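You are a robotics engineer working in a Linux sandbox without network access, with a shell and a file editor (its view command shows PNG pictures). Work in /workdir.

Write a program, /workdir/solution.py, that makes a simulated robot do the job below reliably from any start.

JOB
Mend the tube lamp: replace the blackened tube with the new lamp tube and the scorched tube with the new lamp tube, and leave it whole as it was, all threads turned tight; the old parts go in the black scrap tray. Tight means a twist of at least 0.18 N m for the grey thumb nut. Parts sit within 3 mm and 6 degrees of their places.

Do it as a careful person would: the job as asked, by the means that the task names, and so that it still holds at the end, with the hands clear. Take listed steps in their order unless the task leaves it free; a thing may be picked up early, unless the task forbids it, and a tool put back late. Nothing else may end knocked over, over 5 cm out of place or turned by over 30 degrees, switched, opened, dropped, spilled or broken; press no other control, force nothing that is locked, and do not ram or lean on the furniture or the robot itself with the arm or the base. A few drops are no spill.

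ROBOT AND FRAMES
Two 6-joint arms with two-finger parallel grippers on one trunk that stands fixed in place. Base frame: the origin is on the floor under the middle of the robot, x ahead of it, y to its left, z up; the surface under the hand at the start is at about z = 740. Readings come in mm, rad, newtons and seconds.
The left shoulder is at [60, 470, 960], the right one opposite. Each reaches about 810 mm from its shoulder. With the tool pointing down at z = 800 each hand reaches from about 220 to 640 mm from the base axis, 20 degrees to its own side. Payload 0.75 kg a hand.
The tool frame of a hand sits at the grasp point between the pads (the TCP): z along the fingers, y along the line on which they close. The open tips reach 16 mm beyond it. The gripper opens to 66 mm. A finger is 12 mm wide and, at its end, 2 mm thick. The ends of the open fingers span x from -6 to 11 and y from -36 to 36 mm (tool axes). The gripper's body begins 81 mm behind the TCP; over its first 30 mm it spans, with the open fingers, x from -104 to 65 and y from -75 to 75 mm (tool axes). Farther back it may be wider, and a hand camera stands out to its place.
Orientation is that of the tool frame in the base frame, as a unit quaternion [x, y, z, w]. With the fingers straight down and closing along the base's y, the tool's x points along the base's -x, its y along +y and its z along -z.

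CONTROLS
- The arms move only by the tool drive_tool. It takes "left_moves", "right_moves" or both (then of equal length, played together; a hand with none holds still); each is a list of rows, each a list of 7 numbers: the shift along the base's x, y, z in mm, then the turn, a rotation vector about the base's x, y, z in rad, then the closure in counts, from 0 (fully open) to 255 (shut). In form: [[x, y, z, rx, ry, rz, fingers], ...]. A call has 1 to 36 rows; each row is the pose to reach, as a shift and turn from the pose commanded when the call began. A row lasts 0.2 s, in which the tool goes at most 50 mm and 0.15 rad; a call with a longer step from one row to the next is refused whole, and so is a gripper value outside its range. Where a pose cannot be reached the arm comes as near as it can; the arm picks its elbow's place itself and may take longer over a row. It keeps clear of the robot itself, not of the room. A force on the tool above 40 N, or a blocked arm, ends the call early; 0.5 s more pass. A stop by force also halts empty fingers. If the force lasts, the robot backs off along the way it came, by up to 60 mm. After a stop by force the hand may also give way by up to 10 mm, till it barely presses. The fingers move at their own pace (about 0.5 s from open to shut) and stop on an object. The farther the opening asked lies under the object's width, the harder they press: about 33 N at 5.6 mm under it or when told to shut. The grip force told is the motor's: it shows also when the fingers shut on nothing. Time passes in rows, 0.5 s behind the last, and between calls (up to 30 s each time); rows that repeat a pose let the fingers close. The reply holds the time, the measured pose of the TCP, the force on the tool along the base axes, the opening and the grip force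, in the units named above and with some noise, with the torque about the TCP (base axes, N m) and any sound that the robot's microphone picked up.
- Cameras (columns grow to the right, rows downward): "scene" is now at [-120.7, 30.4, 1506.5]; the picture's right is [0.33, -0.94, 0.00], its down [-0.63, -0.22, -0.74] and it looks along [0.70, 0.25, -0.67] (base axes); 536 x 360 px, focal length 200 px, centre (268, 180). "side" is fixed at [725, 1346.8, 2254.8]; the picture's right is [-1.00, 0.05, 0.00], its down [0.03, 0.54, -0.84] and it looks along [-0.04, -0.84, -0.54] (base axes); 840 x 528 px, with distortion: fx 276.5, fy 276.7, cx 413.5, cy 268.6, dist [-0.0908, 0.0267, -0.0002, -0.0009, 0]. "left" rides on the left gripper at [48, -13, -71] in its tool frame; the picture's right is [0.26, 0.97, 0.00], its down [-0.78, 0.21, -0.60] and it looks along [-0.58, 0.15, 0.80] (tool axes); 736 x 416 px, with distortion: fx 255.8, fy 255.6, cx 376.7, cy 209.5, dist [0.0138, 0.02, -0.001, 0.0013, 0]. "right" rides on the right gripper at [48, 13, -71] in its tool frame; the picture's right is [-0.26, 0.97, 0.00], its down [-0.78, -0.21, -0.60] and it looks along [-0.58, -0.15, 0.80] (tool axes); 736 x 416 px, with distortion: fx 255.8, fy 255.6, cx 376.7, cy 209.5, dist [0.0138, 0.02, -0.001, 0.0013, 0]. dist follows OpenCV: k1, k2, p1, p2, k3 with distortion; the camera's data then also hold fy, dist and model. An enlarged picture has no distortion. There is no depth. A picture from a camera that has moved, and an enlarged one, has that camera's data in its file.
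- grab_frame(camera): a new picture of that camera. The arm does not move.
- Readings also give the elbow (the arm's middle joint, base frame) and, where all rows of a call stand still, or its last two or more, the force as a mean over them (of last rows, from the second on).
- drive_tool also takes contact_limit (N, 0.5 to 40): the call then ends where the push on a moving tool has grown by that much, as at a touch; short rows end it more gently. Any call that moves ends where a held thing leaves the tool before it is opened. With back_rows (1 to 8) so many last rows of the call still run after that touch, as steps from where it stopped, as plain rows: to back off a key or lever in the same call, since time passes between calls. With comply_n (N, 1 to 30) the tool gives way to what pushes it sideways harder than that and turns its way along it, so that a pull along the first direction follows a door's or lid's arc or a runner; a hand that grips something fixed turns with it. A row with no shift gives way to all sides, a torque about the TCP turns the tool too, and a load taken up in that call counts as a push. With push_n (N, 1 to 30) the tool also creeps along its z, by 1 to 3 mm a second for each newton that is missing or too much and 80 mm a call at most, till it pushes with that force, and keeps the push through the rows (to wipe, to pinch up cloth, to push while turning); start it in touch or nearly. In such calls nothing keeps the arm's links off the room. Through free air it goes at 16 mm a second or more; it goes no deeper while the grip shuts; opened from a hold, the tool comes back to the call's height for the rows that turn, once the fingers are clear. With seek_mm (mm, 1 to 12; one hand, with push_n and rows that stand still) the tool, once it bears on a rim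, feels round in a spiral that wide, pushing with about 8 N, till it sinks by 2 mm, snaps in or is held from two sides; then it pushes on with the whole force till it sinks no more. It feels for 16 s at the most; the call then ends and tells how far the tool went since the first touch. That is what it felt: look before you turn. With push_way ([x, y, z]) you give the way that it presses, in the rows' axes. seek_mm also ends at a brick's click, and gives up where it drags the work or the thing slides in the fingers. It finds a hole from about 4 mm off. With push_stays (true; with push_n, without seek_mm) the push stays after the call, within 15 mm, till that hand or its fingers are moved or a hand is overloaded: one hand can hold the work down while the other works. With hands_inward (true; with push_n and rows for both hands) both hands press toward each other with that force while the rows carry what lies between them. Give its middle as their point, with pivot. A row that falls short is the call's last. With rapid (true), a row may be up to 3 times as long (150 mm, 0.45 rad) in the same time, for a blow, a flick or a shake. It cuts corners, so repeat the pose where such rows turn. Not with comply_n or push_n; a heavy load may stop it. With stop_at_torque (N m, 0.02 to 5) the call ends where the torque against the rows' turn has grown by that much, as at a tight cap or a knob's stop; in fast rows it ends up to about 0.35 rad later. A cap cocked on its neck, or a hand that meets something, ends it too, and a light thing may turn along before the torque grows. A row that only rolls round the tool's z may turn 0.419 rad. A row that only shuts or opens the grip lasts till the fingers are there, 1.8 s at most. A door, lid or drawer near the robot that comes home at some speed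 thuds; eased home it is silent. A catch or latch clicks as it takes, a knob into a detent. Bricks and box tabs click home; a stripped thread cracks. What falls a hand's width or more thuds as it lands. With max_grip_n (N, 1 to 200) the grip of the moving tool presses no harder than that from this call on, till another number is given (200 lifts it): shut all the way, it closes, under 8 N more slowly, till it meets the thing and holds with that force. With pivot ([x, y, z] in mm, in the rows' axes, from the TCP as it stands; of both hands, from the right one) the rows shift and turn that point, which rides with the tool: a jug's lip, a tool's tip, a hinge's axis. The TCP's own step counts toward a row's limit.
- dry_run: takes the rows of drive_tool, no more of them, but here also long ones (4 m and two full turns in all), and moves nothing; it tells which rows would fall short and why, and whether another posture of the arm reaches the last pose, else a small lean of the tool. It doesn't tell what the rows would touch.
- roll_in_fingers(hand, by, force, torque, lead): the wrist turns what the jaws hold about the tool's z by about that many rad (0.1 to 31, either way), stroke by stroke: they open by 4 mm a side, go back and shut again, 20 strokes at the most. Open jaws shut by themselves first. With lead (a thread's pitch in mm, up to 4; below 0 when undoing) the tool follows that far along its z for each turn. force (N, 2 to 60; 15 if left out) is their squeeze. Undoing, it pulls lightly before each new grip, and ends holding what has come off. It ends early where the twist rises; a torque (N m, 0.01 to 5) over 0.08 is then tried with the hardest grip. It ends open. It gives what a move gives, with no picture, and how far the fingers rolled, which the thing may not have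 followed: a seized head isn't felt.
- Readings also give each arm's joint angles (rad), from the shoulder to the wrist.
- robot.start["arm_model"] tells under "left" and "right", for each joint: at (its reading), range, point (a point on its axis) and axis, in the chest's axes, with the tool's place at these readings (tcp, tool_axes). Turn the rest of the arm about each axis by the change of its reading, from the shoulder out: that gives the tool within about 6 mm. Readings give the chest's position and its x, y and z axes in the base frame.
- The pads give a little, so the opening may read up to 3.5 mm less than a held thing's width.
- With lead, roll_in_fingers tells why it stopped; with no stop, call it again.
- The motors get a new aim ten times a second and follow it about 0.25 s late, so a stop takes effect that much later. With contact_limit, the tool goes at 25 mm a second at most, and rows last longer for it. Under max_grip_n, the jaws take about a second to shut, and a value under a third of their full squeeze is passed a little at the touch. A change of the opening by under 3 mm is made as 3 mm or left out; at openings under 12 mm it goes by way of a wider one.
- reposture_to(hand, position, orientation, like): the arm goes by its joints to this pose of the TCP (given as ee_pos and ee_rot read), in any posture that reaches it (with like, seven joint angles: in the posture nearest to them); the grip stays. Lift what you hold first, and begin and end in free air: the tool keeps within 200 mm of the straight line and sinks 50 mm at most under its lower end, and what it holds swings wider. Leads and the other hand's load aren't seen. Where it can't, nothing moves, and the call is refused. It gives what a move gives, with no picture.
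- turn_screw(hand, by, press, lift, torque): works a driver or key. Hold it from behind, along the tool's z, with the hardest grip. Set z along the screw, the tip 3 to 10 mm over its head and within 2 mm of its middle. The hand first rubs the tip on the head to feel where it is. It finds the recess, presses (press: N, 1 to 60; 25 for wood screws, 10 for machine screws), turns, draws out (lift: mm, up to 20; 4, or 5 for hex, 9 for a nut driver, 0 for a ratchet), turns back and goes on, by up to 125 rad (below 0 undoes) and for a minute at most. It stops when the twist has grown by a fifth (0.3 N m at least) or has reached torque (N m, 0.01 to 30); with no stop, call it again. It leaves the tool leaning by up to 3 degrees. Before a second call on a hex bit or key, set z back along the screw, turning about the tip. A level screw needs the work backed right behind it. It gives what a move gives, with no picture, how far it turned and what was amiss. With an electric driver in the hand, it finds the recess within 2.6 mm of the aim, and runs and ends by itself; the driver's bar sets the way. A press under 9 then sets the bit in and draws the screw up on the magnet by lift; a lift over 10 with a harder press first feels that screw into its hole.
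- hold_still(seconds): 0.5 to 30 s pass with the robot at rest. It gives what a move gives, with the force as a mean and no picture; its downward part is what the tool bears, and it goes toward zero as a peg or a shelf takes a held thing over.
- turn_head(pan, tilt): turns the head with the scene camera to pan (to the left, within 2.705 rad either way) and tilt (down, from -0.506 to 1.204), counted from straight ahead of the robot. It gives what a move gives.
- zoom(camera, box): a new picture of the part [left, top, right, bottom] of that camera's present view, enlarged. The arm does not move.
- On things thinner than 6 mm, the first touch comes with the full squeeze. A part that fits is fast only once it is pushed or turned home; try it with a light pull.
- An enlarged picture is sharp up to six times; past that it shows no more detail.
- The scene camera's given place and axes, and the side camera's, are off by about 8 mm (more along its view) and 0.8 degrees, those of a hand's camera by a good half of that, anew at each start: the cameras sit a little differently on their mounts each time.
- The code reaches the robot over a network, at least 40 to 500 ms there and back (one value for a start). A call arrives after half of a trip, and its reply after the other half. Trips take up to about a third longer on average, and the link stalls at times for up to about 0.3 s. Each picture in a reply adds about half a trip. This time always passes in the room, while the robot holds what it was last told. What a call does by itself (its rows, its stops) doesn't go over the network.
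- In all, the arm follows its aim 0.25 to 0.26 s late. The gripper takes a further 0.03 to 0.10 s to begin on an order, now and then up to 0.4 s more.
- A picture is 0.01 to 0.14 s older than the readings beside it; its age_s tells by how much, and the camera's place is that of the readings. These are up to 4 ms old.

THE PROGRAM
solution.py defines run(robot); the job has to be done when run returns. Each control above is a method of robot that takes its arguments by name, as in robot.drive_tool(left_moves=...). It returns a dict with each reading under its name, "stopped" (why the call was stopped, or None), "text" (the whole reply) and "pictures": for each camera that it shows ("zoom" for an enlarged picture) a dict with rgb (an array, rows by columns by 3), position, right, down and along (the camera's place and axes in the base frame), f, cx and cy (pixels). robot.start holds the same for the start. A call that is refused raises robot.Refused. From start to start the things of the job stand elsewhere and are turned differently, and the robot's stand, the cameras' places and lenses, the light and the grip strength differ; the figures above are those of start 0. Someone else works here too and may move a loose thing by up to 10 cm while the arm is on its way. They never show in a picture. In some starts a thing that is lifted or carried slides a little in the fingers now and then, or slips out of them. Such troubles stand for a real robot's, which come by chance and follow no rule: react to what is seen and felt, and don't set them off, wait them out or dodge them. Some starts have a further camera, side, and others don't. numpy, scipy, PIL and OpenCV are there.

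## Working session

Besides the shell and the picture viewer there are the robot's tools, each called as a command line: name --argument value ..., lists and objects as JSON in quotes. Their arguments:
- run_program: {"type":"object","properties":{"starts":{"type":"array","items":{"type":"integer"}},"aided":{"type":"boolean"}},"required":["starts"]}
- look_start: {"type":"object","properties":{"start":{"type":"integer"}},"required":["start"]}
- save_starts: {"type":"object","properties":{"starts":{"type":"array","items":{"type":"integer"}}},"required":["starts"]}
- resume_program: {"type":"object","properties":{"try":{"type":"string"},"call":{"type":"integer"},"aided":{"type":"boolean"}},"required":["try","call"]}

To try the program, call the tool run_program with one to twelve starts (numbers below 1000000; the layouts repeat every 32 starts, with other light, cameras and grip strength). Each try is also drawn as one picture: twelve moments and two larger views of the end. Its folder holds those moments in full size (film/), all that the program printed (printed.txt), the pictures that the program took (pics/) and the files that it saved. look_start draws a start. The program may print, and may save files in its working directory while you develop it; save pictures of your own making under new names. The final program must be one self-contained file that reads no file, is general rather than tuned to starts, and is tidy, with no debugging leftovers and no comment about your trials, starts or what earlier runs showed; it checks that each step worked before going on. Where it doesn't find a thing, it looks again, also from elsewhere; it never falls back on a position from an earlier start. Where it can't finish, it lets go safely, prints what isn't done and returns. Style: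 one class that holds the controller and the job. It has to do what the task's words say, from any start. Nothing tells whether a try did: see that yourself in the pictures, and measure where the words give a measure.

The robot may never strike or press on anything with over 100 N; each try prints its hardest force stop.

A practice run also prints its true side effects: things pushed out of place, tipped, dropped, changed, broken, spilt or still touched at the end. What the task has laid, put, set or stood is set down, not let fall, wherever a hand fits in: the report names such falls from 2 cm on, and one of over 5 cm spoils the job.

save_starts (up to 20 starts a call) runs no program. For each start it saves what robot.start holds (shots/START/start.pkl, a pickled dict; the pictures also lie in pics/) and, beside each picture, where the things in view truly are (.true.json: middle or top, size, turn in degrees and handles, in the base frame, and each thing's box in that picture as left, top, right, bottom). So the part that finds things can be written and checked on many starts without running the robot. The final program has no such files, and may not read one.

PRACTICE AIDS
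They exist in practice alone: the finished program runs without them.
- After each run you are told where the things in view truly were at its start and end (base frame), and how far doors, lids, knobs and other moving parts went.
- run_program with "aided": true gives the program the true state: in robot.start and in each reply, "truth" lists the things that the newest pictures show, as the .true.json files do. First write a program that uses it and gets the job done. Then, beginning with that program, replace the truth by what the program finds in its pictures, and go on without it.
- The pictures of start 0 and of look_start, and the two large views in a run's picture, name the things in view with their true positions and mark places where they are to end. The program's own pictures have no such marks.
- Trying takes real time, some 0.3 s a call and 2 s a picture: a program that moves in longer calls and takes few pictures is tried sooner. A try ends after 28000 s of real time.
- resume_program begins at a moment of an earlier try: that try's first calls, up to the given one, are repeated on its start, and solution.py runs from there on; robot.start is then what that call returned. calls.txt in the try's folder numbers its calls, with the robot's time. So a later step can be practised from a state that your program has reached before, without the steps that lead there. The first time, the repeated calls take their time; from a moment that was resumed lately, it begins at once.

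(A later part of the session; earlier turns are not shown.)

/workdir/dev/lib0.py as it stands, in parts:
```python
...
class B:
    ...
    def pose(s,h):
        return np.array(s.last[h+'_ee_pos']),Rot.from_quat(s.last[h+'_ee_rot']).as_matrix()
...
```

run_program --starts '[66,70,73,82,84,87,92,93]' --aided true

```text
start 66: the program ran to its end; ended at 980 s after 446 calls; force stops 0; side effects: none; picture: runs/034_start66/film.png
truly, at the start (base frame, mm): tube lamp middle [378.0, 172.0, 799.0], turned -93.0 degrees; lamp hood middle [345.0, 174.0, 851.0], turned -93.0 degrees; lamp tube middle [398.0, 477.0, 762.0], turned -90.0 degrees; lamp tube middle [398.0, 419.0, 762.0], turned -90.0 degrees; grey thumb nut middle [351.0, 296.0, 855.0], turned -93.0 degrees; grey thumb nut middle [338.0, 52.0, 855.0], turned -93.0 degrees; black scrap tray top [423.0, -295.0, 744.0], turned -120.0 degrees; blue tube tray middle [401.0, 448.0, 752.0], turned -90.0 degrees; tube lamp leaflet middle [680.0, 130.0, 873.0], turned -86.0 degrees; black scrap tray middle [423.0, -295.0, 755.0], turned -120.0 degrees
truly, at the end (base frame, mm): tube lamp middle [384.0, 182.0, 799.0], turned -97.0 degrees; lamp reflector middle [350.0, -78.0, 784.0], turned 171.0 degrees; lamp hood middle [351.0, -78.0, 763.0], turned 171.0 degrees; lamp tube middle [365.0, 248.0, 761.0], turned -93.0 degrees; lamp tube middle [375.0, 208.0, 806.0], turned -97.0 degrees; lamp tube middle [398.0, 419.0, 762.0], turned -90.0 degrees; lamp tube middle [363.0, 109.0, 806.0], turned -97.0 degrees; grey thumb nut middle [348.0, 583.0, 747.0], turned -50.0 degrees; grey thumb nut middle [436.0, 572.0, 747.0], turned -49.0 degrees; blackened tube middle [436.0,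 -271.0, 753.0], turned -119.0 degrees; scorched tube middle [369.0, 159.0, 806.0], turned -97.0 degrees; black scrap tray top [423.0, -295.0, 744.0], turned -120.0 degrees; blue tube tray middle [401.0, 448.0, 752.0], turned -90.0 degrees; black scrap tray middle [423.0, -295.0, 755.0], turned -120.0 degrees

start 70: the program ran to its end; ended at 839 s after 381 calls; force stops 1, the hardest at 40 N; side effects: none; picture: runs/034_start70/film.png
truly, at the start (base frame, mm): tube lamp middle [410.0, 55.0, 799.0], turned -92.0 degrees; lamp hood middle [378.0, 56.0, 851.0], turned -92.0 degrees; lamp tube middle [425.0, 581.0, 762.0], turned -95.0 degrees; lamp tube middle [419.0, 523.0, 762.0], turned -95.0 degrees; grey thumb nut middle [381.0, 178.0, 855.0], turned -92.0 degrees; grey thumb nut middle [374.0, -66.0, 855.0], turned -92.0 degrees; black scrap tray top [454.0, -285.0, 744.0], turned -119.0 degrees; black scrap tray middle [454.0, -285.0, 755.0], turned -119.0 degrees
truly, at the end (base frame, mm): tube lamp middle [409.0, 45.0, 799.0], turned -108.0 degrees; lamp reflector middle [378.0, 55.0, 819.0], turned -108.0 degrees; lamp hood middle [465.0, 298.0, 763.0], turned 160.0 degrees; lamp tube middle [425.0, 581.0, 762.0], turned -95.0 degrees; lamp tube middle [406.0, 73.0, 806.0], turned -108.0 degrees; lamp tube middle [419.0, 523.0, 762.0], turned -95.0 degrees; lamp tube middle [375.0, -23.0, 806.0], turned -108.0 degrees; grey thumb nut middle [266.0, 319.0, 747.0], turned -107.0 degrees; grey thumb nut middle [296.0, -192.0, 747.0], turned -144.0 degrees; blackened tube middle [421.0, 120.0, 806.0], turned -108.0 degrees; scorched tube middle [390.0, 25.0, 806.0], turned -108.0 degrees; black scrap tray top [454.0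, -285.0, 744.0], turned -119.0 degrees; blue tube tray middle [426.0, 551.0, 752.0], turned -95.0 degrees; black scrap tray middle [454.0, -285.0, 755.0], turned -119.0 degrees

start 73: the program ran to its end; ended at 2382 s after 1142 calls; force stops 0; side effects: none; picture: runs/034_start73/film.png
truly, at the start (base frame, mm): tube lamp middle [520.0, 271.0, 799.0], turned -104.0 degrees; lamp hood middle [488.0, 279.0, 851.0], turned -104.0 degrees; lamp tube middle [476.0, 584.0, 762.0], turned -104.0 degrees; lamp tube middle [462.0, 528.0, 762.0], turned -104.0 degrees; grey thumb nut middle [518.0, 397.0, 855.0], turned -104.0 degrees; grey thumb nut middle [458.0, 161.0, 855.0], turned -104.0 degrees; black scrap tray top [575.0, -228.0, 744.0], turned -64.0 degrees; blue tube tray middle [472.0, 555.0, 752.0], turned -104.0 degrees; black scrap tray middle [575.0, -228.0, 755.0], turned -64.0 degrees
truly, at the end (base frame, mm): tube lamp middle [516.0, 265.0, 799.0], turned -108.0 degrees; lamp hood middle [485.0, 276.0, 851.0], turned -108.0 degrees; lamp tube middle [529.0, 340.0, 806.0], turned -108.0 degrees; lamp tube middle [498.0, 245.0, 806.0], turned -108.0 degrees; grey thumb nut middle [523.0, 391.0, 855.0], turned 33.0 degrees; grey thumb nut middle [446.0, 160.0, 855.0], turned 29.0 degrees; blackened tube middle [564.0, -208.0, 753.0], turned 116.0 degrees; scorched tube middle [587.0, -248.0, 753.0], turned 115.0 degrees; black scrap tray top [575.0, -228.0, 744.0], turned -64.0 degrees; blue tube tray middle [472.0, 555.0, 752.0], turned -104.0 degrees
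truly, parts that move: pink mailer left inner wall turns from 90 (shut) to 0 (open) degrees: 0 at the start, 0 to 0 on the way, 0 at the end

start 82: the program ran to its end; ended at 165 s after 82 calls; force stops 0; side effects: none; picture: runs/034_start82/film.png
truly, at the start (base frame, mm): tube lamp middle [439.0, 211.0, 799.0], turned -106.0 degrees; lamp hood middle [407.0, 220.0, 851.0], turned -106.0 degrees; lamp tube middle [458.0, 531.0, 762.0], turned -94.0 degrees; lamp tube middle [454.0, 473.0, 762.0], turned -94.0 degrees; grey thumb nut middle [441.0, 338.0, 855.0], turned -106.0 degrees; grey thumb nut middle [374.0, 103.0, 855.0], turned -106.0 degrees; black scrap tray top [393.0, -259.0, 744.0], turned -107.0 degrees; black scrap tray middle [393.0, -259.0, 755.0], turned -107.0 degrees; blue tube tray middle [459.0, 502.0, 752.0], turned -94.0 degrees
truly, at the end (base frame, mm): tube lamp middle [439.0, 211.0, 799.0], turned -106.0 degrees; lamp hood middle [407.0, 220.0, 851.0], turned -106.0 degrees; lamp tube middle [458.0, 531.0, 762.0], turned -94.0 degrees; lamp tube middle [454.0, 473.0, 762.0], turned -94.0 degrees; grey thumb nut middle [441.0, 338.0, 855.0], turned -106.0 degrees; grey thumb nut middle [374.0, 103.0, 855.0], turned -106.0 degrees; black scrap tray top [393.0, -259.0, 744.0], turned -107.0 degrees; blue tube tray middle [459.0, 502.0, 752.0], turned -94.0 degrees; black scrap tray middle [393.0, -259.0, 755.0], turned -107.0 degrees

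start 84: the program ran to its end; ended at 571 s after 269 calls; force stops 1, the hardest at 40 N; side effects: none; picture: runs/034_start84/film.png
truly, at the start (base frame, mm): tube lamp middle [439.0, 368.0, 799.0], turned -83.0 degrees; lamp hood middle [407.0, 364.0, 851.0], turned -83.0 degrees; lamp tube middle [438.0, 634.0, 762.0], turned -87.0 degrees; lamp tube middle [441.0, 576.0, 762.0], turned -87.0 degrees; grey thumb nut middle [393.0, 485.0, 855.0], turned -83.0 degrees; grey thumb nut middle [421.0, 243.0, 855.0], turned -83.0 degrees; black scrap tray top [448.0, -126.0, 744.0], turned -119.0 degrees; black scrap tray middle [448.0, -126.0, 755.0], turned -119.0 degrees; blue tube tray middle [443.0, 605.0, 752.0], turned -87.0 degrees
truly, at the end (base frame, mm): tube lamp middle [380.0, 154.0, 799.0], turned -92.0 degrees; lamp reflector middle [348.0, 155.0, 819.0], turned -92.0 degrees; lamp hood middle [359.0, 406.0, 763.0], turned -180.0 degrees; lamp tube middle [438.0, 634.0, 762.0], turned -87.0 degrees; lamp tube middle [370.0, 180.0, 806.0], turned -92.0 degrees; lamp tube middle [441.0, 576.0, 762.0], turned -87.0 degrees; lamp tube middle [367.0, 80.0, 806.0], turned -92.0 degrees; grey thumb nut middle [277.0, 652.0, 747.0], turned -1.0 degrees; blackened tube middle [371.0, 230.0, 806.0], turned -92.0 degrees; scorched tube middle [368.0, 130.0, 806.0], turned -92.0 degrees; black scrap tray top [448.0, -126.0, 744.0], turned -119.0 degrees; blue tube tray middle [443.0, 605.0, 752.0], turned -87.0 degrees

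start 87: the program ran to its end; ended at 920 s after 445 calls; force stops 1, the hardest at 40 N; side effects: none; picture: runs/034_start87/film.png
truly, at the start (base frame, mm): tube lamp middle [474.0, 180.0, 799.0], turned -137.0 degrees; lamp hood middle [451.0, 204.0, 851.0], turned -137.0 degrees; lamp tube middle [447.0, 528.0, 762.0], turned -107.0 degrees; lamp tube middle [430.0, 473.0, 762.0], turned -107.0 degrees; grey thumb nut middle [362.0, 121.0, 855.0], turned -137.0 degrees; black scrap tray top [508.0, -243.0, 744.0], turned -71.0 degrees; blue tube tray middle [442.0, 499.0, 752.0], turned -107.0 degrees; black scrap tray middle [508.0, -243.0, 755.0], turned -71.0 degrees
truly, at the end (base frame, mm): tube lamp middle [459.0, 52.0, 799.0], turned -135.0 degrees; lamp reflector middle [667.0, -380.0, 784.0], turned -160.0 degrees; lamp hood middle [664.0, -382.0, 763.0], turned -160.0 degrees; lamp tube middle [504.0, 113.0, 806.0], turned -135.0 degrees; lamp tube middle [469.0, 78.0, 806.0], turned -135.0 degrees; lamp tube middle [430.0, 473.0, 762.0], turned -107.0 degrees; lamp tube middle [398.0, 7.0, 806.0], turned -135.0 degrees; grey thumb nut middle [319.0, -180.0, 747.0], turned -176.0 degrees; blackened tube middle [506.0, -220.0, 753.0], turned 109.0 degrees; scorched tube middle [433.0, 42.0, 806.0], turned -135.0 degrees; black scrap tray top [508.0, -243.0, 744.0], turned -71.0 degrees; blue tube tray middle [442.0, 499.0, 752.0], turned -107.0 degrees

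start 92: the program ran to its end; ended at 1024 s after 496 calls; force stops 4, the hardest at 40 N; side effects: lamp dead0 on the floor; lamp tube1 is still touched; lamp tube3 is still touched; lamp dead0 was dropped, not set down; lamp tube1 does not stay where it was left; lamp tube0 does not stay where it was left; picture: runs/034_start92/film.png
truly, at the start (base frame, mm): tube lamp middle [457.0, 104.0, 799.0], turned -36.0 degrees; lamp hood middle [438.0, 78.0, 851.0], turned -36.0 degrees; lamp tube middle [458.0, 473.0, 762.0], turned -93.0 degrees; lamp tube middle [454.0, 415.0, 762.0], turned -93.0 degrees; grey thumb nut middle [339.0, 149.0, 855.0], turned -36.0 degrees; grey thumb nut middle [537.0, 6.0, 855.0], turned -36.0 degrees; black scrap tray top [500.0, -356.0, 744.0], turned -89.0 degrees; black scrap tray middle [500.0, -356.0, 755.0], turned -89.0 degrees
truly, at the end (base frame, mm): tube lamp middle [355.0, 155.0, 906.0], turned -89.0 degrees; lamp reflector middle [280.0, -177.0, 784.0], turned -92.0 degrees; lamp hood middle [280.0, -174.0, 763.0], turned -91.0 degrees; lamp tube middle [349.0, 220.0, 944.0], turned -89.0 degrees; lamp tube middle [350.0, 173.0, 926.0], turned -89.0 degrees; lamp tube middle [454.0, 415.0, 762.0], turned -93.0 degrees; lamp tube middle [352.0, 80.0, 890.0], turned -89.0 degrees; grey thumb nut middle [383.0, 575.0, 747.0], turned -49.0 degrees; grey thumb nut middle [430.0, -156.0, 747.0], turned -123.0 degrees; blackened tube middle [563.0, -594.0, 9.0], turned 85.0 degrees; scorched tube middle [351.0, 127.0, 908.0], turned -89.0 degrees; black scrap tray top [500.0, -356.0, 744.0], turned -89.0 degrees; blue tube tray middle [460.0, 444.0, 752.0], turned -93.0 degrees; tube lamp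 leaflet middle [793.0, 71.0, 873.0], turned -91.0 degrees; black scrap tray middle [500.0, -356.0, 755.0], turned -89.0 degrees
truly, parts that move: pink mailer left inner wall turns from 90 (shut) to 0 (open) degrees: 0 at the start, 0 to 0 on the way, 0 at the end

start 93: the program ran to its end; ended at 239 s after 115 calls; force stops 1, the hardest at 49 N; side effects: tube lamp is still touched; picture: runs/034_start93/film.png
truly, at the start (base frame, mm): tube lamp middle [474.0, 156.0, 799.0], turned -56.0 degrees; lamp hood middle [447.0, 137.0, 851.0], turned -56.0 degrees; lamp tube middle [511.0, 474.0, 762.0], turned -102.0 degrees; lamp tube middle [499.0, 418.0, 762.0], turned -102.0 degrees; grey thumb nut middle [379.0, 239.0, 855.0], turned -56.0 degrees; grey thumb nut middle [514.0, 36.0, 855.0], turned -56.0 degrees; black scrap tray top [539.0, -336.0, 744.0], turned -123.0 degrees; blue tube tray middle [509.0, 445.0, 752.0], turned -102.0 degrees
truly, at the end (base frame, mm): tube lamp middle [452.0, 141.0, 799.0], turned -57.0 degrees; lamp hood middle [424.0, 123.0, 851.0], turned -57.0 degrees; lamp tube middle [511.0, 474.0, 762.0], turned -102.0 degrees; lamp tube middle [499.0, 418.0, 762.0], turned -102.0 degrees; grey thumb nut middle [357.0, 225.0, 855.0], turned -57.0 degrees; grey thumb nut middle [491.0, 21.0, 855.0], turned -57.0 degrees; black scrap tray top [539.0, -336.0, 744.0], turned -123.0 degrees; blue tube tray middle [509.0, 445.0, 752.0], turned -102.0 degrees; tube lamp leaflet middle [817.0, 128.0, 873.0], turned -99.0 degrees
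```

```bash
cd /workdir && cat > ev.sh <<'E'
#!/bin/bash
# key events of runs
for r in "$@"; do echo "== $r"; grep -E "Trying|Stopped|While|Error|stopped in|heard|mended|seated\?|holder|^plan" $r/out.txt | sed -E 's/; the commanded pose.*//; s/\(the readings.*stop\)//; s/ +/ /g' | cut -c1-${W:-150}; done
E
chmod +x ev.sh; ./ev.sh runs/034_start{66,70,73,82,84,87,92,93}
```

```text
== runs/034_start66
plan None [350. -80.] 20.984498977661133 6.69226067776594
holder 0 [ 74. 120.] (0, 40, 0) 53.0 0.29
 <231> heard: pop
holder 0 [ 74. 120.] (0, 40, 0) 53.0 0.29
 seated? [-2.1 -4.3 -0.2] [ 3.7 0.2 -0.2] [-7, -6] False
Trying again: the new tube doesn't latch
holder 0 [ 74. 120.] (0, 40, 0) 57.0 0.29
Trying again: the fingers missed the new tube
holder 0 [ 74. 120.] (0, 40, 0) 57.0 0.29
Trying again: the fingers missed the new tube
holder 0 [ 74. 120.] (0, 40, 0) 57.0 0.29
Trying again: the fingers missed the new tube
holder 0 [ 74. 120.] (0, 40, 0) 57.0 0.29
Trying again: the fingers missed the new tube
 raise RuntimeError("a step failed five times")
RuntimeError: a step failed five times
Stopped because a step failed five times. Not done: change the tubes; close the lamp; put the lamp back in its place.
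== runs/034_start70
plan [10. 10. 0. 0. 0. -0.3] [470. 310.] 29.968997955322266 22.998484922408537
plan None [470. 300.] 28.9689998626709 20.778410641729785
 <201> stopped in row 4 (left hand): the force on the tool passed its limit at 40 N 
Trying again: the left arm was stopped
Trying again: the hood is not where it seemed to be
Trying again: the hood is not where it seemed to be
Trying again: the hood is not where it seemed to be
Trying again: the hood is not where it seemed to be
 raise RuntimeError("a step failed five times")
RuntimeError: a step failed five times
Stopped because a step failed five times. Not done: open the lamp; change the tubes; close the lamp; put the lamp back in its place.
== runs/034_start73
plan [ -70. -180. 0. 0. 0. -0.2] [490. 360.] 28.9689998626709 15.0
plan None [530. 330.] 28.9689998626709 15.718074164599528
holder 0 [ 35. 118.] (20, 40, 0) 37.0 0.33
 <240> heard: pop
holder 0 [ 35. 118.] (20, 40, 0) 37.0 0.33
 seated? [ 0.6 -4.6 -0.3] [ 3.4 -0. 1.4] [36, 41] False
Trying again: the new tube doesn't latch
holder 0 [ 35. 118.] (20, 40, 0) 38.0 0.32
holder 0 [ 35. 118.] (20, 40, 0) 38.0 0.32
 seated? [ 0.4 -5.4 -0.6] [ 3.9 -0.1 1.3] [36, 43] False
Trying again: the new tube doesn't latch
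holder 0 [ 35. 118.] (20, 40, 0) 39.0 0.32
holder 0 [ 35. 118.] (20, 40, 0) 39.0 0.32
 seated? [ 0.3 -3.8 -0.2] [ 3. -0. 1.] [32, 40] False
Trying again: the new tube doesn't latch
holder 0 [ 36. 134.] (0, 40, 0) 31.0 0.33
holder 0 [ 36. 134.] (0, 40, 0) 31.0 0.33
 seated? [ 0.2 -4.5 -0.4] [ 3.4 -0.1 1.1] [34, 41] False
Trying again: the new tube doesn't latch
holder 0 [ 36. 134.] (0, 40, 0) 33.0 0.33
holder 0 [ 36. 134.] (0, 40, 0) 33.0 0.33
 <672> heard: snap
 seated? [ 0.1 -0.3 0.2] [-1.2 0.1 -0.1] [38, 31] True
holder 2 [ 79. 113.] (40, 50, 90) 30.0 0.37
 <702> heard: pop
holder 2 [ 79. 113.] (40, 50, 90) 30.0 0.37
 <776> heard: snap
 seated? [-0.1 -0.3 0.2] [-1.3 0.1 0.3] [41, 33] True
 <990> stopped in row 18 (left hand): the held thing left the tool
Trying again: the nut has gone from its place
 <1091> stopped in row 17 (right hand): the held thing left the tool
Trying again: the hands are in each other's way
The lamp is mended.
== runs/034_start82
plan [ 0. -10. 0. 0. 0. -0.3] [360. -70.] 14.984498977661133 7.9428358872818645
 raise RuntimeError(f"the {thing.name} is not to be seen")
RuntimeError: the lamp is not to be seen
Stopped because the lamp is not to be seen. Not done: make room; open the lamp; change the tubes; close the lamp; put the lamp back in its place.
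== runs/034_start84
plan [ -50. -200. 0. 0. 0. -0.2] [470. 420.] 29.0 8.064038280415023
plan None [350. 410.] 30.0 5.0
 <186> stopped in row 7 (left hand): the held thing left the tool
Trying again: the hood slipped out of the fingers
 <216> stopped in row 5 (left hand): the force on the tool passed its limit at 40 N 
Trying again: the left arm was stopped
 raise RuntimeError(f"the {thing.name} is not to be seen")
RuntimeError: the hood is not to be seen
Stopped because the hood is not to be seen. Not done: open the lamp; change the tubes; close the lamp; put the lamp back in its place.
== runs/034_start87
plan [ -10. -130. 0. 0. 0. 0.] [ 670. -380.] 28.9689998626709 18.553506001848177
plan None [ 670. -380.] 28.9689998626709 20.131870726081615
holder 0 [ -1. 130.] (20, 40, 150) 34.0 0.32
 <244> heard: pop
holder 0 [ -1. 130.] (20, 40, 150) 34.0 0.33
 <345> heard: snap
 seated? [ 0.1 -0.1 0.1] [-1.6 0.1 0. ] [36, 28] True
holder 2 [ 38. 131.] (60, 60, 0) 29.0 0.25
Trying again: the right hand slid off the lamp
holder 2 [ 38. 131.] (60, 60, 0) 29.0 0.25
 <382> stopped in row 3 (right hand): the force on the tool passed its limit at 40 N 
Trying again: the right arm was stopped
holder 2 [ 38. 131.] (60, 60, 0) 29.0 0.25
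Trying again: the right hand slid off the lamp
holder 2 [ 38. 131.] (60, 60, 0) 30.0 0.26
Trying again: the right hand slid off the lamp
holder 2 [ 38. 131.] (60, 60, 0) 30.0 0.26
Trying again: the right hand slid off the lamp
 raise RuntimeError("a step failed five times")
RuntimeError: a step failed five times
Stopped because a step failed five times. Not done: change the tubes; close the lamp; put the lamp back in its place.
== runs/034_start92
plan [-60. 30. 0. 0. 0. -1.2] [ 350. -150.] 29.0 15.96491668062643
plan [ 0. 0. 0. 0. 0. -0.3] [ 380. -150.] 29.0 16.310645143000443
plan None [ 280. -170.] 10.0 2.687368406742431
holder 0 [ 36. 134.] (20, 40, 0) 31.0 0.14
 <279> heard: pop
Trying again: the scrap tray is not where it seemed to be
Trying again: the scrap tray is not where it seemed to be
Trying again: the scrap tray is not where it seemed to be
 <399> heard: thud
holder 0 [ 36. 134.] (20, 40, 0) 31.0 0.14
 <443> heard: snap
 seated? [ 0.1 -0. 0.1] [-1.1 -0.2 -0.3] [44, 34] True
holder 2 [116. 138.] (40, 40, -90) 38.0 0.15
Trying again: the fingers don't get round the lamp
 <475> stopped in row 7 (left hand): the force on the tool passed its limit at 40 N 
Trying again: the left arm was stopped
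 <477> stopped in row 9 (left hand): the arm was blocked (hand on something outside)
Trying again: the left arm was stopped
 <479> stopped in row 10 (left hand): the arm was blocked (hand on something outside)
Trying again: the left arm was stopped
 <484> stopped in row 7 (left hand): the force on the tool passed its limit at 40 N 
Trying again: the left arm was stopped
 raise RuntimeError("a step failed five times")
RuntimeError: a step failed five times
Stopped because a step failed five times. Not done: change the tubes; close the lamp; put the lamp back in its place.
 <489> stopped in row 7 (left hand): the force on the tool passed its limit at 40 N 
While letting go: the left arm was stopped
 <492> stopped in row 7 (left hand): the force on the tool passed its limit at 40 N 
While letting go: the left arm was stopped
== runs/034_start93
plan [-30. 40. 0. 0. 0. -1.] [ 330. -140.] 20.0 7.780649182663058
 <78> stopped in row 13 (left hand): the arm was blocked
Trying again: the left arm was stopped
 raise RuntimeError(f"the {thing.name} is not to be seen")
RuntimeError: the lamp is not to be seen
Stopped because the lamp is not to be seen. Not done: make room; open the lamp; change the tubes; close the lamp; put the lamp back in its place.
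 <112> stopped in row 20 (left hand): the force on the tool passed its limit at 49 N 
While letting go: the left arm was stopped
```

```bash
cd /workdir && grep -E "push |snap|entered|holding|TRUTH let" runs/034_start73/out.txt | sed -E 's/ +/ /g; s/ t=.*F=/ F=/; s/ Tz.*//' | cut -c1-150 | awk '/push/{c++; if(c%2==0 && c<60) next} {print}' | head -75
```

```text
[229] r holding F=[-12.1 -2.6 25. ]
[298] r holding F=[-1.2 -9.9 27.6]
[314] l entered [ 0.3 -10.6 -0.3] F=[-15.4 11. 7.9]
[315] l push 5 [-0.5 -1.2 0.1] [-0.2 0.2 -0.1] F=[-11.8 6.5 2.9]
[317] l push 8 [-0.1 -1.1 0.2] [-0.1 0. 0. ] F=[-0.4 -4.2 -1.6]
[319] l push 11 [-0.1 -0.8 0.1] [-0.2 -0.1 -0.1] F=[-5.8 -1.5 -3.3]
[321] l push 14 [-0.2 -0.8 0.2] [-0.1 0.1 -0.2] F=[-9.5 2.6 -3.1]
[323] l push 16 [-0.4 -0.6 -0.1] [ 0. -0.2 -0.1] F=[-8.3 -2.3 -2. ]
[325] l push 19 [-0.8 1.7 0.5] [ 0.1 0.3 -0.3] F=[-7.6 -3.6 -6.8]
[327] l push 22 [-1.1 2.5 0.6] [ 0.3 0.2 -0.6] F=[-10.5 -0.7 -4.5]
 TRUTH let go ([452.0, 78.0, 799.0], -111.0) [([463.0, 151.0, 800.0], -109.0, 94), ([450.0, 105.0, 806.0], -111.0, 90), ([462.0, 528.0, 762.0], -104.0
[353] r holding F=[-10.1 -0.2 26.5]
[382] r holding F=[ -2.6 -11.6 29. ]
[397] l entered [-1.2 -7.2 0.1] F=[-5.5 3.8 2.7]
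[398] l push 5 [-0.1 -1.2 0.2] [-0.3 0.2 -0. ] F=[-11.8 7.2 2.8]
[400] l push 8 [ 0. -1.2 0.2] [-0.2 0.1 0. ] F=[-2.4 -1.4 -2.9]
[402] l push 11 [ 0.1 -1. 0.1] [-0.4 -0. 0. ] F=[-4.6 -0.6 -1.6]
[404] l push 14 [-0.1 -0.9 0.1] [-0.1 -0.1 0. ] F=[-5.3 -2.3 -2.1]
[406] l push 16 [-0.1 -0.6 -0.1] [-0.1 -0.1 0. ] F=[-7.8 -1.3 -2.8]
[408] l push 19 [-0.4 0.1 -0.1] [ 0. 0.1 -0.1] F=[-11.2 1.2 -3.9]
[410] l push 22 [-0.8 1.3 0.2] [ 0.1 0.1 -0.1] F=[-11.6 1.2 -6.1]
 TRUTH let go ([455.0, 79.0, 799.0], -112.0) [([468.0, 153.0, 799.0], -111.0, 95), ([454.0, 106.0, 806.0], -112.0, 90), ([462.0, 528.0, 762.0], -104.0
[436] r holding F=[-5. 3.3 29.3]
[465] r holding F=[ 1.5 -8. 29.9]
[478] l entered [-0.8 -9.9 0.1] F=[-14.2 10.2 5.4]
[479] l push 5 [-0.2 -1.3 0.3] [-0.6 0.2 -0.2] F=[-16.3 8.3 4.2]
[481] l push 8 [-0.1 -1.1 0.4] [-0.3 0. 0.1] F=[-1.8 -2.7 -1.4]
[483] l push 11 [-0.2 -1.1 0.3] [-0.3 -0.1 0.1] F=[-2.9 -2.5 -2.8]
[485] l push 14 [-0.2 -1. 0.3] [-0.4 0.1 0.1] F=[-5.8 -1.2 -0.5]
[487] l push 16 [-0.2 -0.8 0.2] [-0.1 -0. -0. ] F=[-15.2 6.3 6.2]
[489] l push 19 [-0.8 0.1 0.4] [-0. 0. -0.] F=[-11.6 1.7 -2.9]
[491] l push 22 [-1.3 2.5 0.8] [ 0.1 0.2 -0.2] F=[-4.9 -3.8 -5.3]
 TRUTH let go ([459.0, 80.0, 799.0], -114.0) [([475.0, 153.0, 801.0], -112.0, 94), ([459.0, 108.0, 806.0], -114.0, 90), ([462.0, 528.0, 762.0], -104.0
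[517] r holding F=[-8.4 1.6 28.5]
[548] r holding F=[ 2.7 -7.4 33.2]
[565] l entered [ -0.2 -10. 0.2] F=[-14.4 9.6 5.9]
[566] l push 5 [-0.1 -1.2 0.4] [-0.5 0.1 0. ] F=[-15.9 8.9 3.3]
[568] l push 8 [ 0.2 -1.2 0.4] [-0.1 0.1 -0.1] F=[-11.4 6.3 2.9]
[570] l push 11 [ 0.1 -1.1 0.5] [-0.3 0.2 -0. ] F=[-1.9 -2.8 -0.9]
[572] l push 14 [-0. -1. 0.5] [-0.3 0.1 -0. ] F=[-4.1 -0.8 -2.2]
[574] l push 16 [-0.3 -0.5 0.3] [-0. -0. -0.1] F=[-6.6 -0.5 -3.1]
[576] l push 19 [-0.3 -0.1 0.2] [-0.2 -0.1 -0.1] F=[-12.2 4. -4.6]
[578] l push 22 [-0.8 1.4 0.4] [-0. 0.3 -0.1] F=[-7.4 0.2 -4.2]
 TRUTH let go ([462.0, 82.0, 799.0], -115.0) [([479.0, 155.0, 800.0], -114.0, 95), ([463.0, 109.0, 806.0], -115.0, 90), ([462.0, 528.0, 762.0], -104.0
[604] r holding F=[-10. -2. 27.4]
[633] r holding F=[ 7.1 -4.8 31.7]
[650] l entered [ 1. -10.8 -0.1] F=[-14.2 9.6 5. ]
[660] l entered [-1.5 -6.7 0.3] F=[-7.2 5.9 1.5]
[661] l push 5 [-0.1 -1. 0.3] [-0.3 0.1 -0.2] F=[-8.5 4.7 1.9]
[663] l push 8 [-0.1 -0.9 0.2] [-0.1 0.1 -0. ] F=[-3.9 0.3 -3.8]
[664] l push 8 [ 0. -0.8 0.2] [-0.3 -0. 0.1] F=[-0.6 -2.1 -1.5]
[665] l push 11 [-0.1 -0.8 0.2] [-0.2 0.2 -0. ] F=[-1.9 -2. -1.8]
[666] l push 11 [ 0. -0.6 0.1] [-0.5 -0.1 0.2] F=[-2.9 -0.8 0.2]
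[667] l push 14 [-0.1 -0.6 0.2] [-0.1 0. 0.1] F=[-4.4 -0.7 -0.6]
[668] l push 14 [-0.3 -0.5 0.2] [-0.4 0.1 0.1] F=[-4.3 -1.4 -1.1]
[669] l push 16 [-0.2 -0.5 0.1] [-0.1 0. 0.1] F=[-4.7 0.7 -2. ]
[670] l push 16 [-0.3 -0.4 -0.1] [-0.1 0. 0.2] F=[-6.7 0.1 -1. ]
[671] l push 19 [-0.2 -0.4 0. ] [-0.1 0. 0. ] F=[-11.8 4.6 -3.2]
 <672> heard: snap
[672] l push 19 [-0.4 1.8 0.5] [ 0.2 -0.2 -0. ] F=[-1.7 -3.8 -3.6]
 TRUTH let go ([464.0, 82.0, 799.0], -116.0) [([486.0, 155.0, 806.0], -116.0, 90), ([464.0, 110.0, 806.0], -116.0, 90), ([462.0, 528.0, 762.0], -104.0
[693] r holding F=[-9.3 1.5 24.2]
[760] r holding F=[ 2.6 -6.8 27. ]
[774] l entered [ 2. -10.8 0.6] F=[-15.4 14.9 7. ]
[775] l push 5 [-0.4 -2. 0.7] [-0.2 0.2 -0.1] F=[-14.8 12.1 4. ]
 <776> heard: snap
[776] l push 5 [-0.4 -0.5 0.8] [-0.5 0.2 -0.2] F=[ 0.6 -5.8 -0.7]
 TRUTH let go ([464.0, 82.0, 799.0], -116.0) [([486.0, 155.0, 806.0], -116.0, 90), ([464.0, 110.0, 806.0], -116.0, 90), ([443.0, 65.0, 806.0], -116.0,
```

```bash
cd /workdir && for s in 66 87 92; do echo == $s; grep -E "push |snap|entered|holding|TRUTH|pulled \[" runs/034_start$s/out.txt | sed -E 's/ +/ /g; s/ t=[0-9]+//; s/ Tz.*//; s/\.0\b//g' | cut -c1-190 | head -24; done
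```

```text
== 66
[220] r holding p=[-1.1 0.6 0. ] F=[-6.6 -0.9 31.3]
[233] l pulled [ -1.7 -20.1 -3.1] p=[-76.8 52.5 74.9] F=[ 4.9 -3.9 -4.5]
 TRUTH pulled ([375, 174, 800], -92) [([398, 477, 762], -90, 90), ([364, 199, 806], -92, 90), ([398, 419, 762], -90, 90)]
[291] r holding p=[-2. 0.2 0.6] F=[10.3 4.1 29.7]
[308] l entered [ 0.5 -10.4 -0.3] p=[-74.5 67.1 78.9] F=[-11.9 6.7 5.2]
[309] l push 5 [-0. -1.2 -0.3] [-0.4 -0. 0.2] p=[-75. 76.2 78.9] F=[-11.9 4.5 1.8]
[310] l push 5 [-0. -0.4 -0.1] [-0.2 -0. -0.1] p=[-75. 77. 79.1] F=[-1.1 -3.3 -2.8]
[311] l push 8 [-0.1 -0.4 -0.1] [-0.3 0.1 -0.2] p=[-75.1 76.9 79.1] F=[-2.5 -3.3 -4.4]
[312] l push 8 [ 0.1 -0.2 -0.3] [-0.3 0.1 0. ] p=[-74.9 77.2 78.9] F=[-2.5 -4.9 -4.6]
[313] l push 11 [ 0.3 -0.1 -0.3] [-0.2 0.1 -0.3] p=[-74.7 77.2 78.9] F=[-6.4 -3.3 -3.1]
[314] l push 11 [-0.5 0.8 -0. ] [-0.2 0.2 -0.2] p=[-75.5 78.2 79.1] F=[-3.6 -5.4 -3.8]
[315] l push 14 [-0.5 0.9 -0. ] [ 0.1 -0. -0.1] p=[-75.5 78.2 79.1] F=[-5. -4.7 -5.3]
[316] l push 14 [-1. 3.4 0.1] [ 0.1 0.1 -0.2] p=[-76. 80.7 79.3] F=[-1.7 -6.7 -9.4]
[317] l push 16 [-1.2 3.9 0.1] [ 0.4 0.2 -0.5] p=[-76.2 81.1 79.2] F=[-3.7 -7.6 -6.4]
[318] l push 16 [-1.7 6.9 0.5] [ 0.4 -0.2 -0.3] p=[-76.8 84.2 79.6] F=[ 2. -8.9 -11.1]
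[319] l push 19 [-1.6 7.7 1. ] [ 0.7 -0.1 -0.7] p=[-76.8 84.8 80. ] F=[ 0.6 -7.3 -18.7]
[320] l push 19 [-2.4 9.5 0.9] [ 0.6 -0.2 -0.2] p=[-77.5 86.7 79.9] F=[ 2. -10.8 -12.3]
[321] l push 22 [-2.5 9.5 0.9] [ 0.6 -0.2 -0.4] p=[-77.6 86.7 80. ] F=[ 3.9 -11.6 -14.3]
[322] l push 22 [-4.3 12.1 1.1] [ 0.7 -0.4 0.1] p=[-79.4 89.3 80.1] F=[ 2.4 -11.2 -11.8]
 TRUTH let go ([383, 182, 799], -97) [([365, 248, 761], -93, 92), ([375, 208, 806], -97, 90), ([398, 419, 762], -90, 90), ([363, 109, 806], -97, 90)]
[347] r holding p=[-1.2 1.3 0.1] F=[-5.4 2.1 23.6]
[373] r holding p=[-1.1 0. -0.1] F=[-7.1 -0.9 25.5]
[401] r holding p=[0.4 0.3 0.3] F=[-10.7 -3.6 25.5]
[428] r holding p=[-0.4 0.2 0.2] F=[-7.9 0.3 23.7]
== 87
[233] r holding p=[-1.7 -0.6 0. ] F=[-8.1 2.5 27. ]
[246] l pulled [ -0.2 -21.1 -7.1] p=[-75.4 52.2 70.5] F=[ 9.4 -8.4 -2.9]
 TRUTH pulled ([465, 47, 800], -133) [([447, 528, 762], -107, 90), ([474, 73, 806], -133, 90), ([430, 473, 762], -107, 90), ([405, 0, 806], -133, 90)]
[301] r holding p=[-0.6 -0.8 0.2] F=[ 1.7 -8. 30.5]
[318] l entered [ -0.7 -12.1 -1.8] p=[-75.8 60.6 76.3] F=[-15.6 12. 6.6]
[328] l entered [ 0.4 -11.6 -0.6] p=[-74.6 61.5 77.2] F=[-16.5 13.3 6.3]
[338] l entered [ 1.3 -7.2 0.4] p=[-73.8 66. 78.1] F=[-8.1 5.3 2.3]
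[339] l push 5 [ 0. -1.6 0.3] [-0.4 0.1 0.1] p=[-74.9 71.6 78. ] F=[-16.8 14. 4.9]
[340] l push 5 [-0.1 -1.6 0.4] [-0.7 -0.2 -0. ] p=[-75.1 71.7 78.1] F=[ 3.7 -0.6 -0.2]
[341] l push 8 [-0. -1.5 0.4] [-0.4 -0.2 -0. ] p=[-75.1 71.7 78.1] F=[ 3.6 -1.9 -0.5]
[342] l push 8 [-0.1 -1.4 0.4] [-0.5 -0. 0.1] p=[-75.1 71.8 78.1] F=[ 4.1 -1.4 -0.8]
[343] l push 11 [-0. -1.6 0.5] [-0.3 -0.1 0. ] p=[-75. 71.5 78.2] F=[-2.6 4.7 -2.3]
[344] l push 11 [ 0. -1.3 0.4] [-0.4 -0.3 0.2] p=[-75. 71.9 78.1] F=[ 2.4 -0.9 -0.6]
 <345> heard: snap
[345] l push 14 [ 0.2 -0.5 0.5] [-0.1 -0.1 0.1] p=[-74.8 72.6 78.1] F=[-13.8 12. 6.1]
 TRUTH let go ([465, 47, 799], -133) [([508, 109, 806], -133, 90), ([474, 73, 806], -133, 90), ([430, 473, 762], -107, 90), ([405, 0, 806], -133, 90)]
[364] r holding p=[ 18.6 38.8 -47.1] F=[2.8 0.8 1.6]
[403] r holding p=[ 13.1 36.5 -39.7] F=[-0.8 -1.3 2.5]
[421] r holding p=[ 19. 36.3 -45.9] F=[ 0. -0.4 2.4]
[437] r holding p=[ 14.6 38.2 -42. ] F=[1.6 0.9 2. ]
== 92
[268] r holding p=[-0.7 1.3 0.3] F=[-10.4 -3.5 29.4]
[281] l pulled [ -1.6 -20.8 -3.9] p=[-76.6 50.9 72.8] F=[ 4.6 -4.7 -3.6]
 TRUTH pulled ([410, 107, 800], -89) [([458, 473, 762], -93, 90), ([398, 132, 806], -89, 90), ([454, 415, 762], -93, 90)]
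[424] r holding p=[0.4 0.2 0.2] F=[ 7.6 -0.7 32.7]
[437] l entered [-0.3 -7.5 0.1] p=[-75.2 65. 78.1] F=[-3.9 4.1 2.1]
[438] l push 5 [-0.4 -0.9 0.3] [-0.1 0.1 0. ] p=[-75.2 71.6 78.3] F=[-11.1 4.2 4.3]
[439] l push 5 [-0.1 -0.7 0.5] [-0.3 0.1 0.1] p=[-74.9 71.8 78.6] F=[-0.8 -5.1 -1.9]
[440] l push 8 [-0.1 -0.7 0.5] [-0. -0.1 0. ] p=[-75. 71.8 78.4] F=[-3.2 -6.7 -2.9]
[441] l push 8 [-0.2 -0.5 0.6] [-0.5 -0.3 0.3] p=[-75.1 72.1 78.7] F=[-5.4 -4.7 0.7]
[442] l push 11 [-0.2 -0.6 0.3] [-0.3 -0.2 0.2] p=[-75.2 71.9 78.4] F=[-12.9 0.4 5.2]
 <443> heard: snap
[443] l push 11 [-0.8 1. 0.5] [-0.3 0.1 0.3] p=[-75.6 73.6 78.5] F=[-6.4 -6.4 -0.9]
 TRUTH let go ([411, 107, 799], -89) [([397, 182, 806], -89, 90), ([398, 132, 806], -89, 90), ([454, 415, 762], -93, 90), ([401, 32, 806], -89, 90)]
[464] r holding p=[-1.5 2.4 1.2] F=[-12.2 -4. 23.9]
```

```bash
cd /workdir && ls && wc -l src/*.py dev/devlib.py
```

```text
__pycache__
benches.pkl
dev
ev.sh
fakes.pkl
fit.py
geo.py
kin.py
kin_data.pkl
lay.py
lib.py
maps.pkl
mdl.py
mk.sh
off.py
off2.py
old
pics
py
rep.py
runs
sheet.py
shots
solution.py
src
src_ctx5
start0
summ.py
t1.py
t10.py
t11.py
t12.py
t13.py
t14.py
t15.py
t16.py
t17.py
t18.py
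t19.py
t2.py
t20.py
t3.py
t4.py
t5.py
t6.py
t7.py
t8.py
t9.py
trk.py
truth.py
v
wood.pkl
  233 src/a_geo.py
  266 src/b_vision.py
  170 src/c_models.py
  318 src/d_ctl.py
  195 src/e_find.py
  128 src/f_plan.py
  528 src/g_job.py
   72 dev/devlib.py
 1910 total
```

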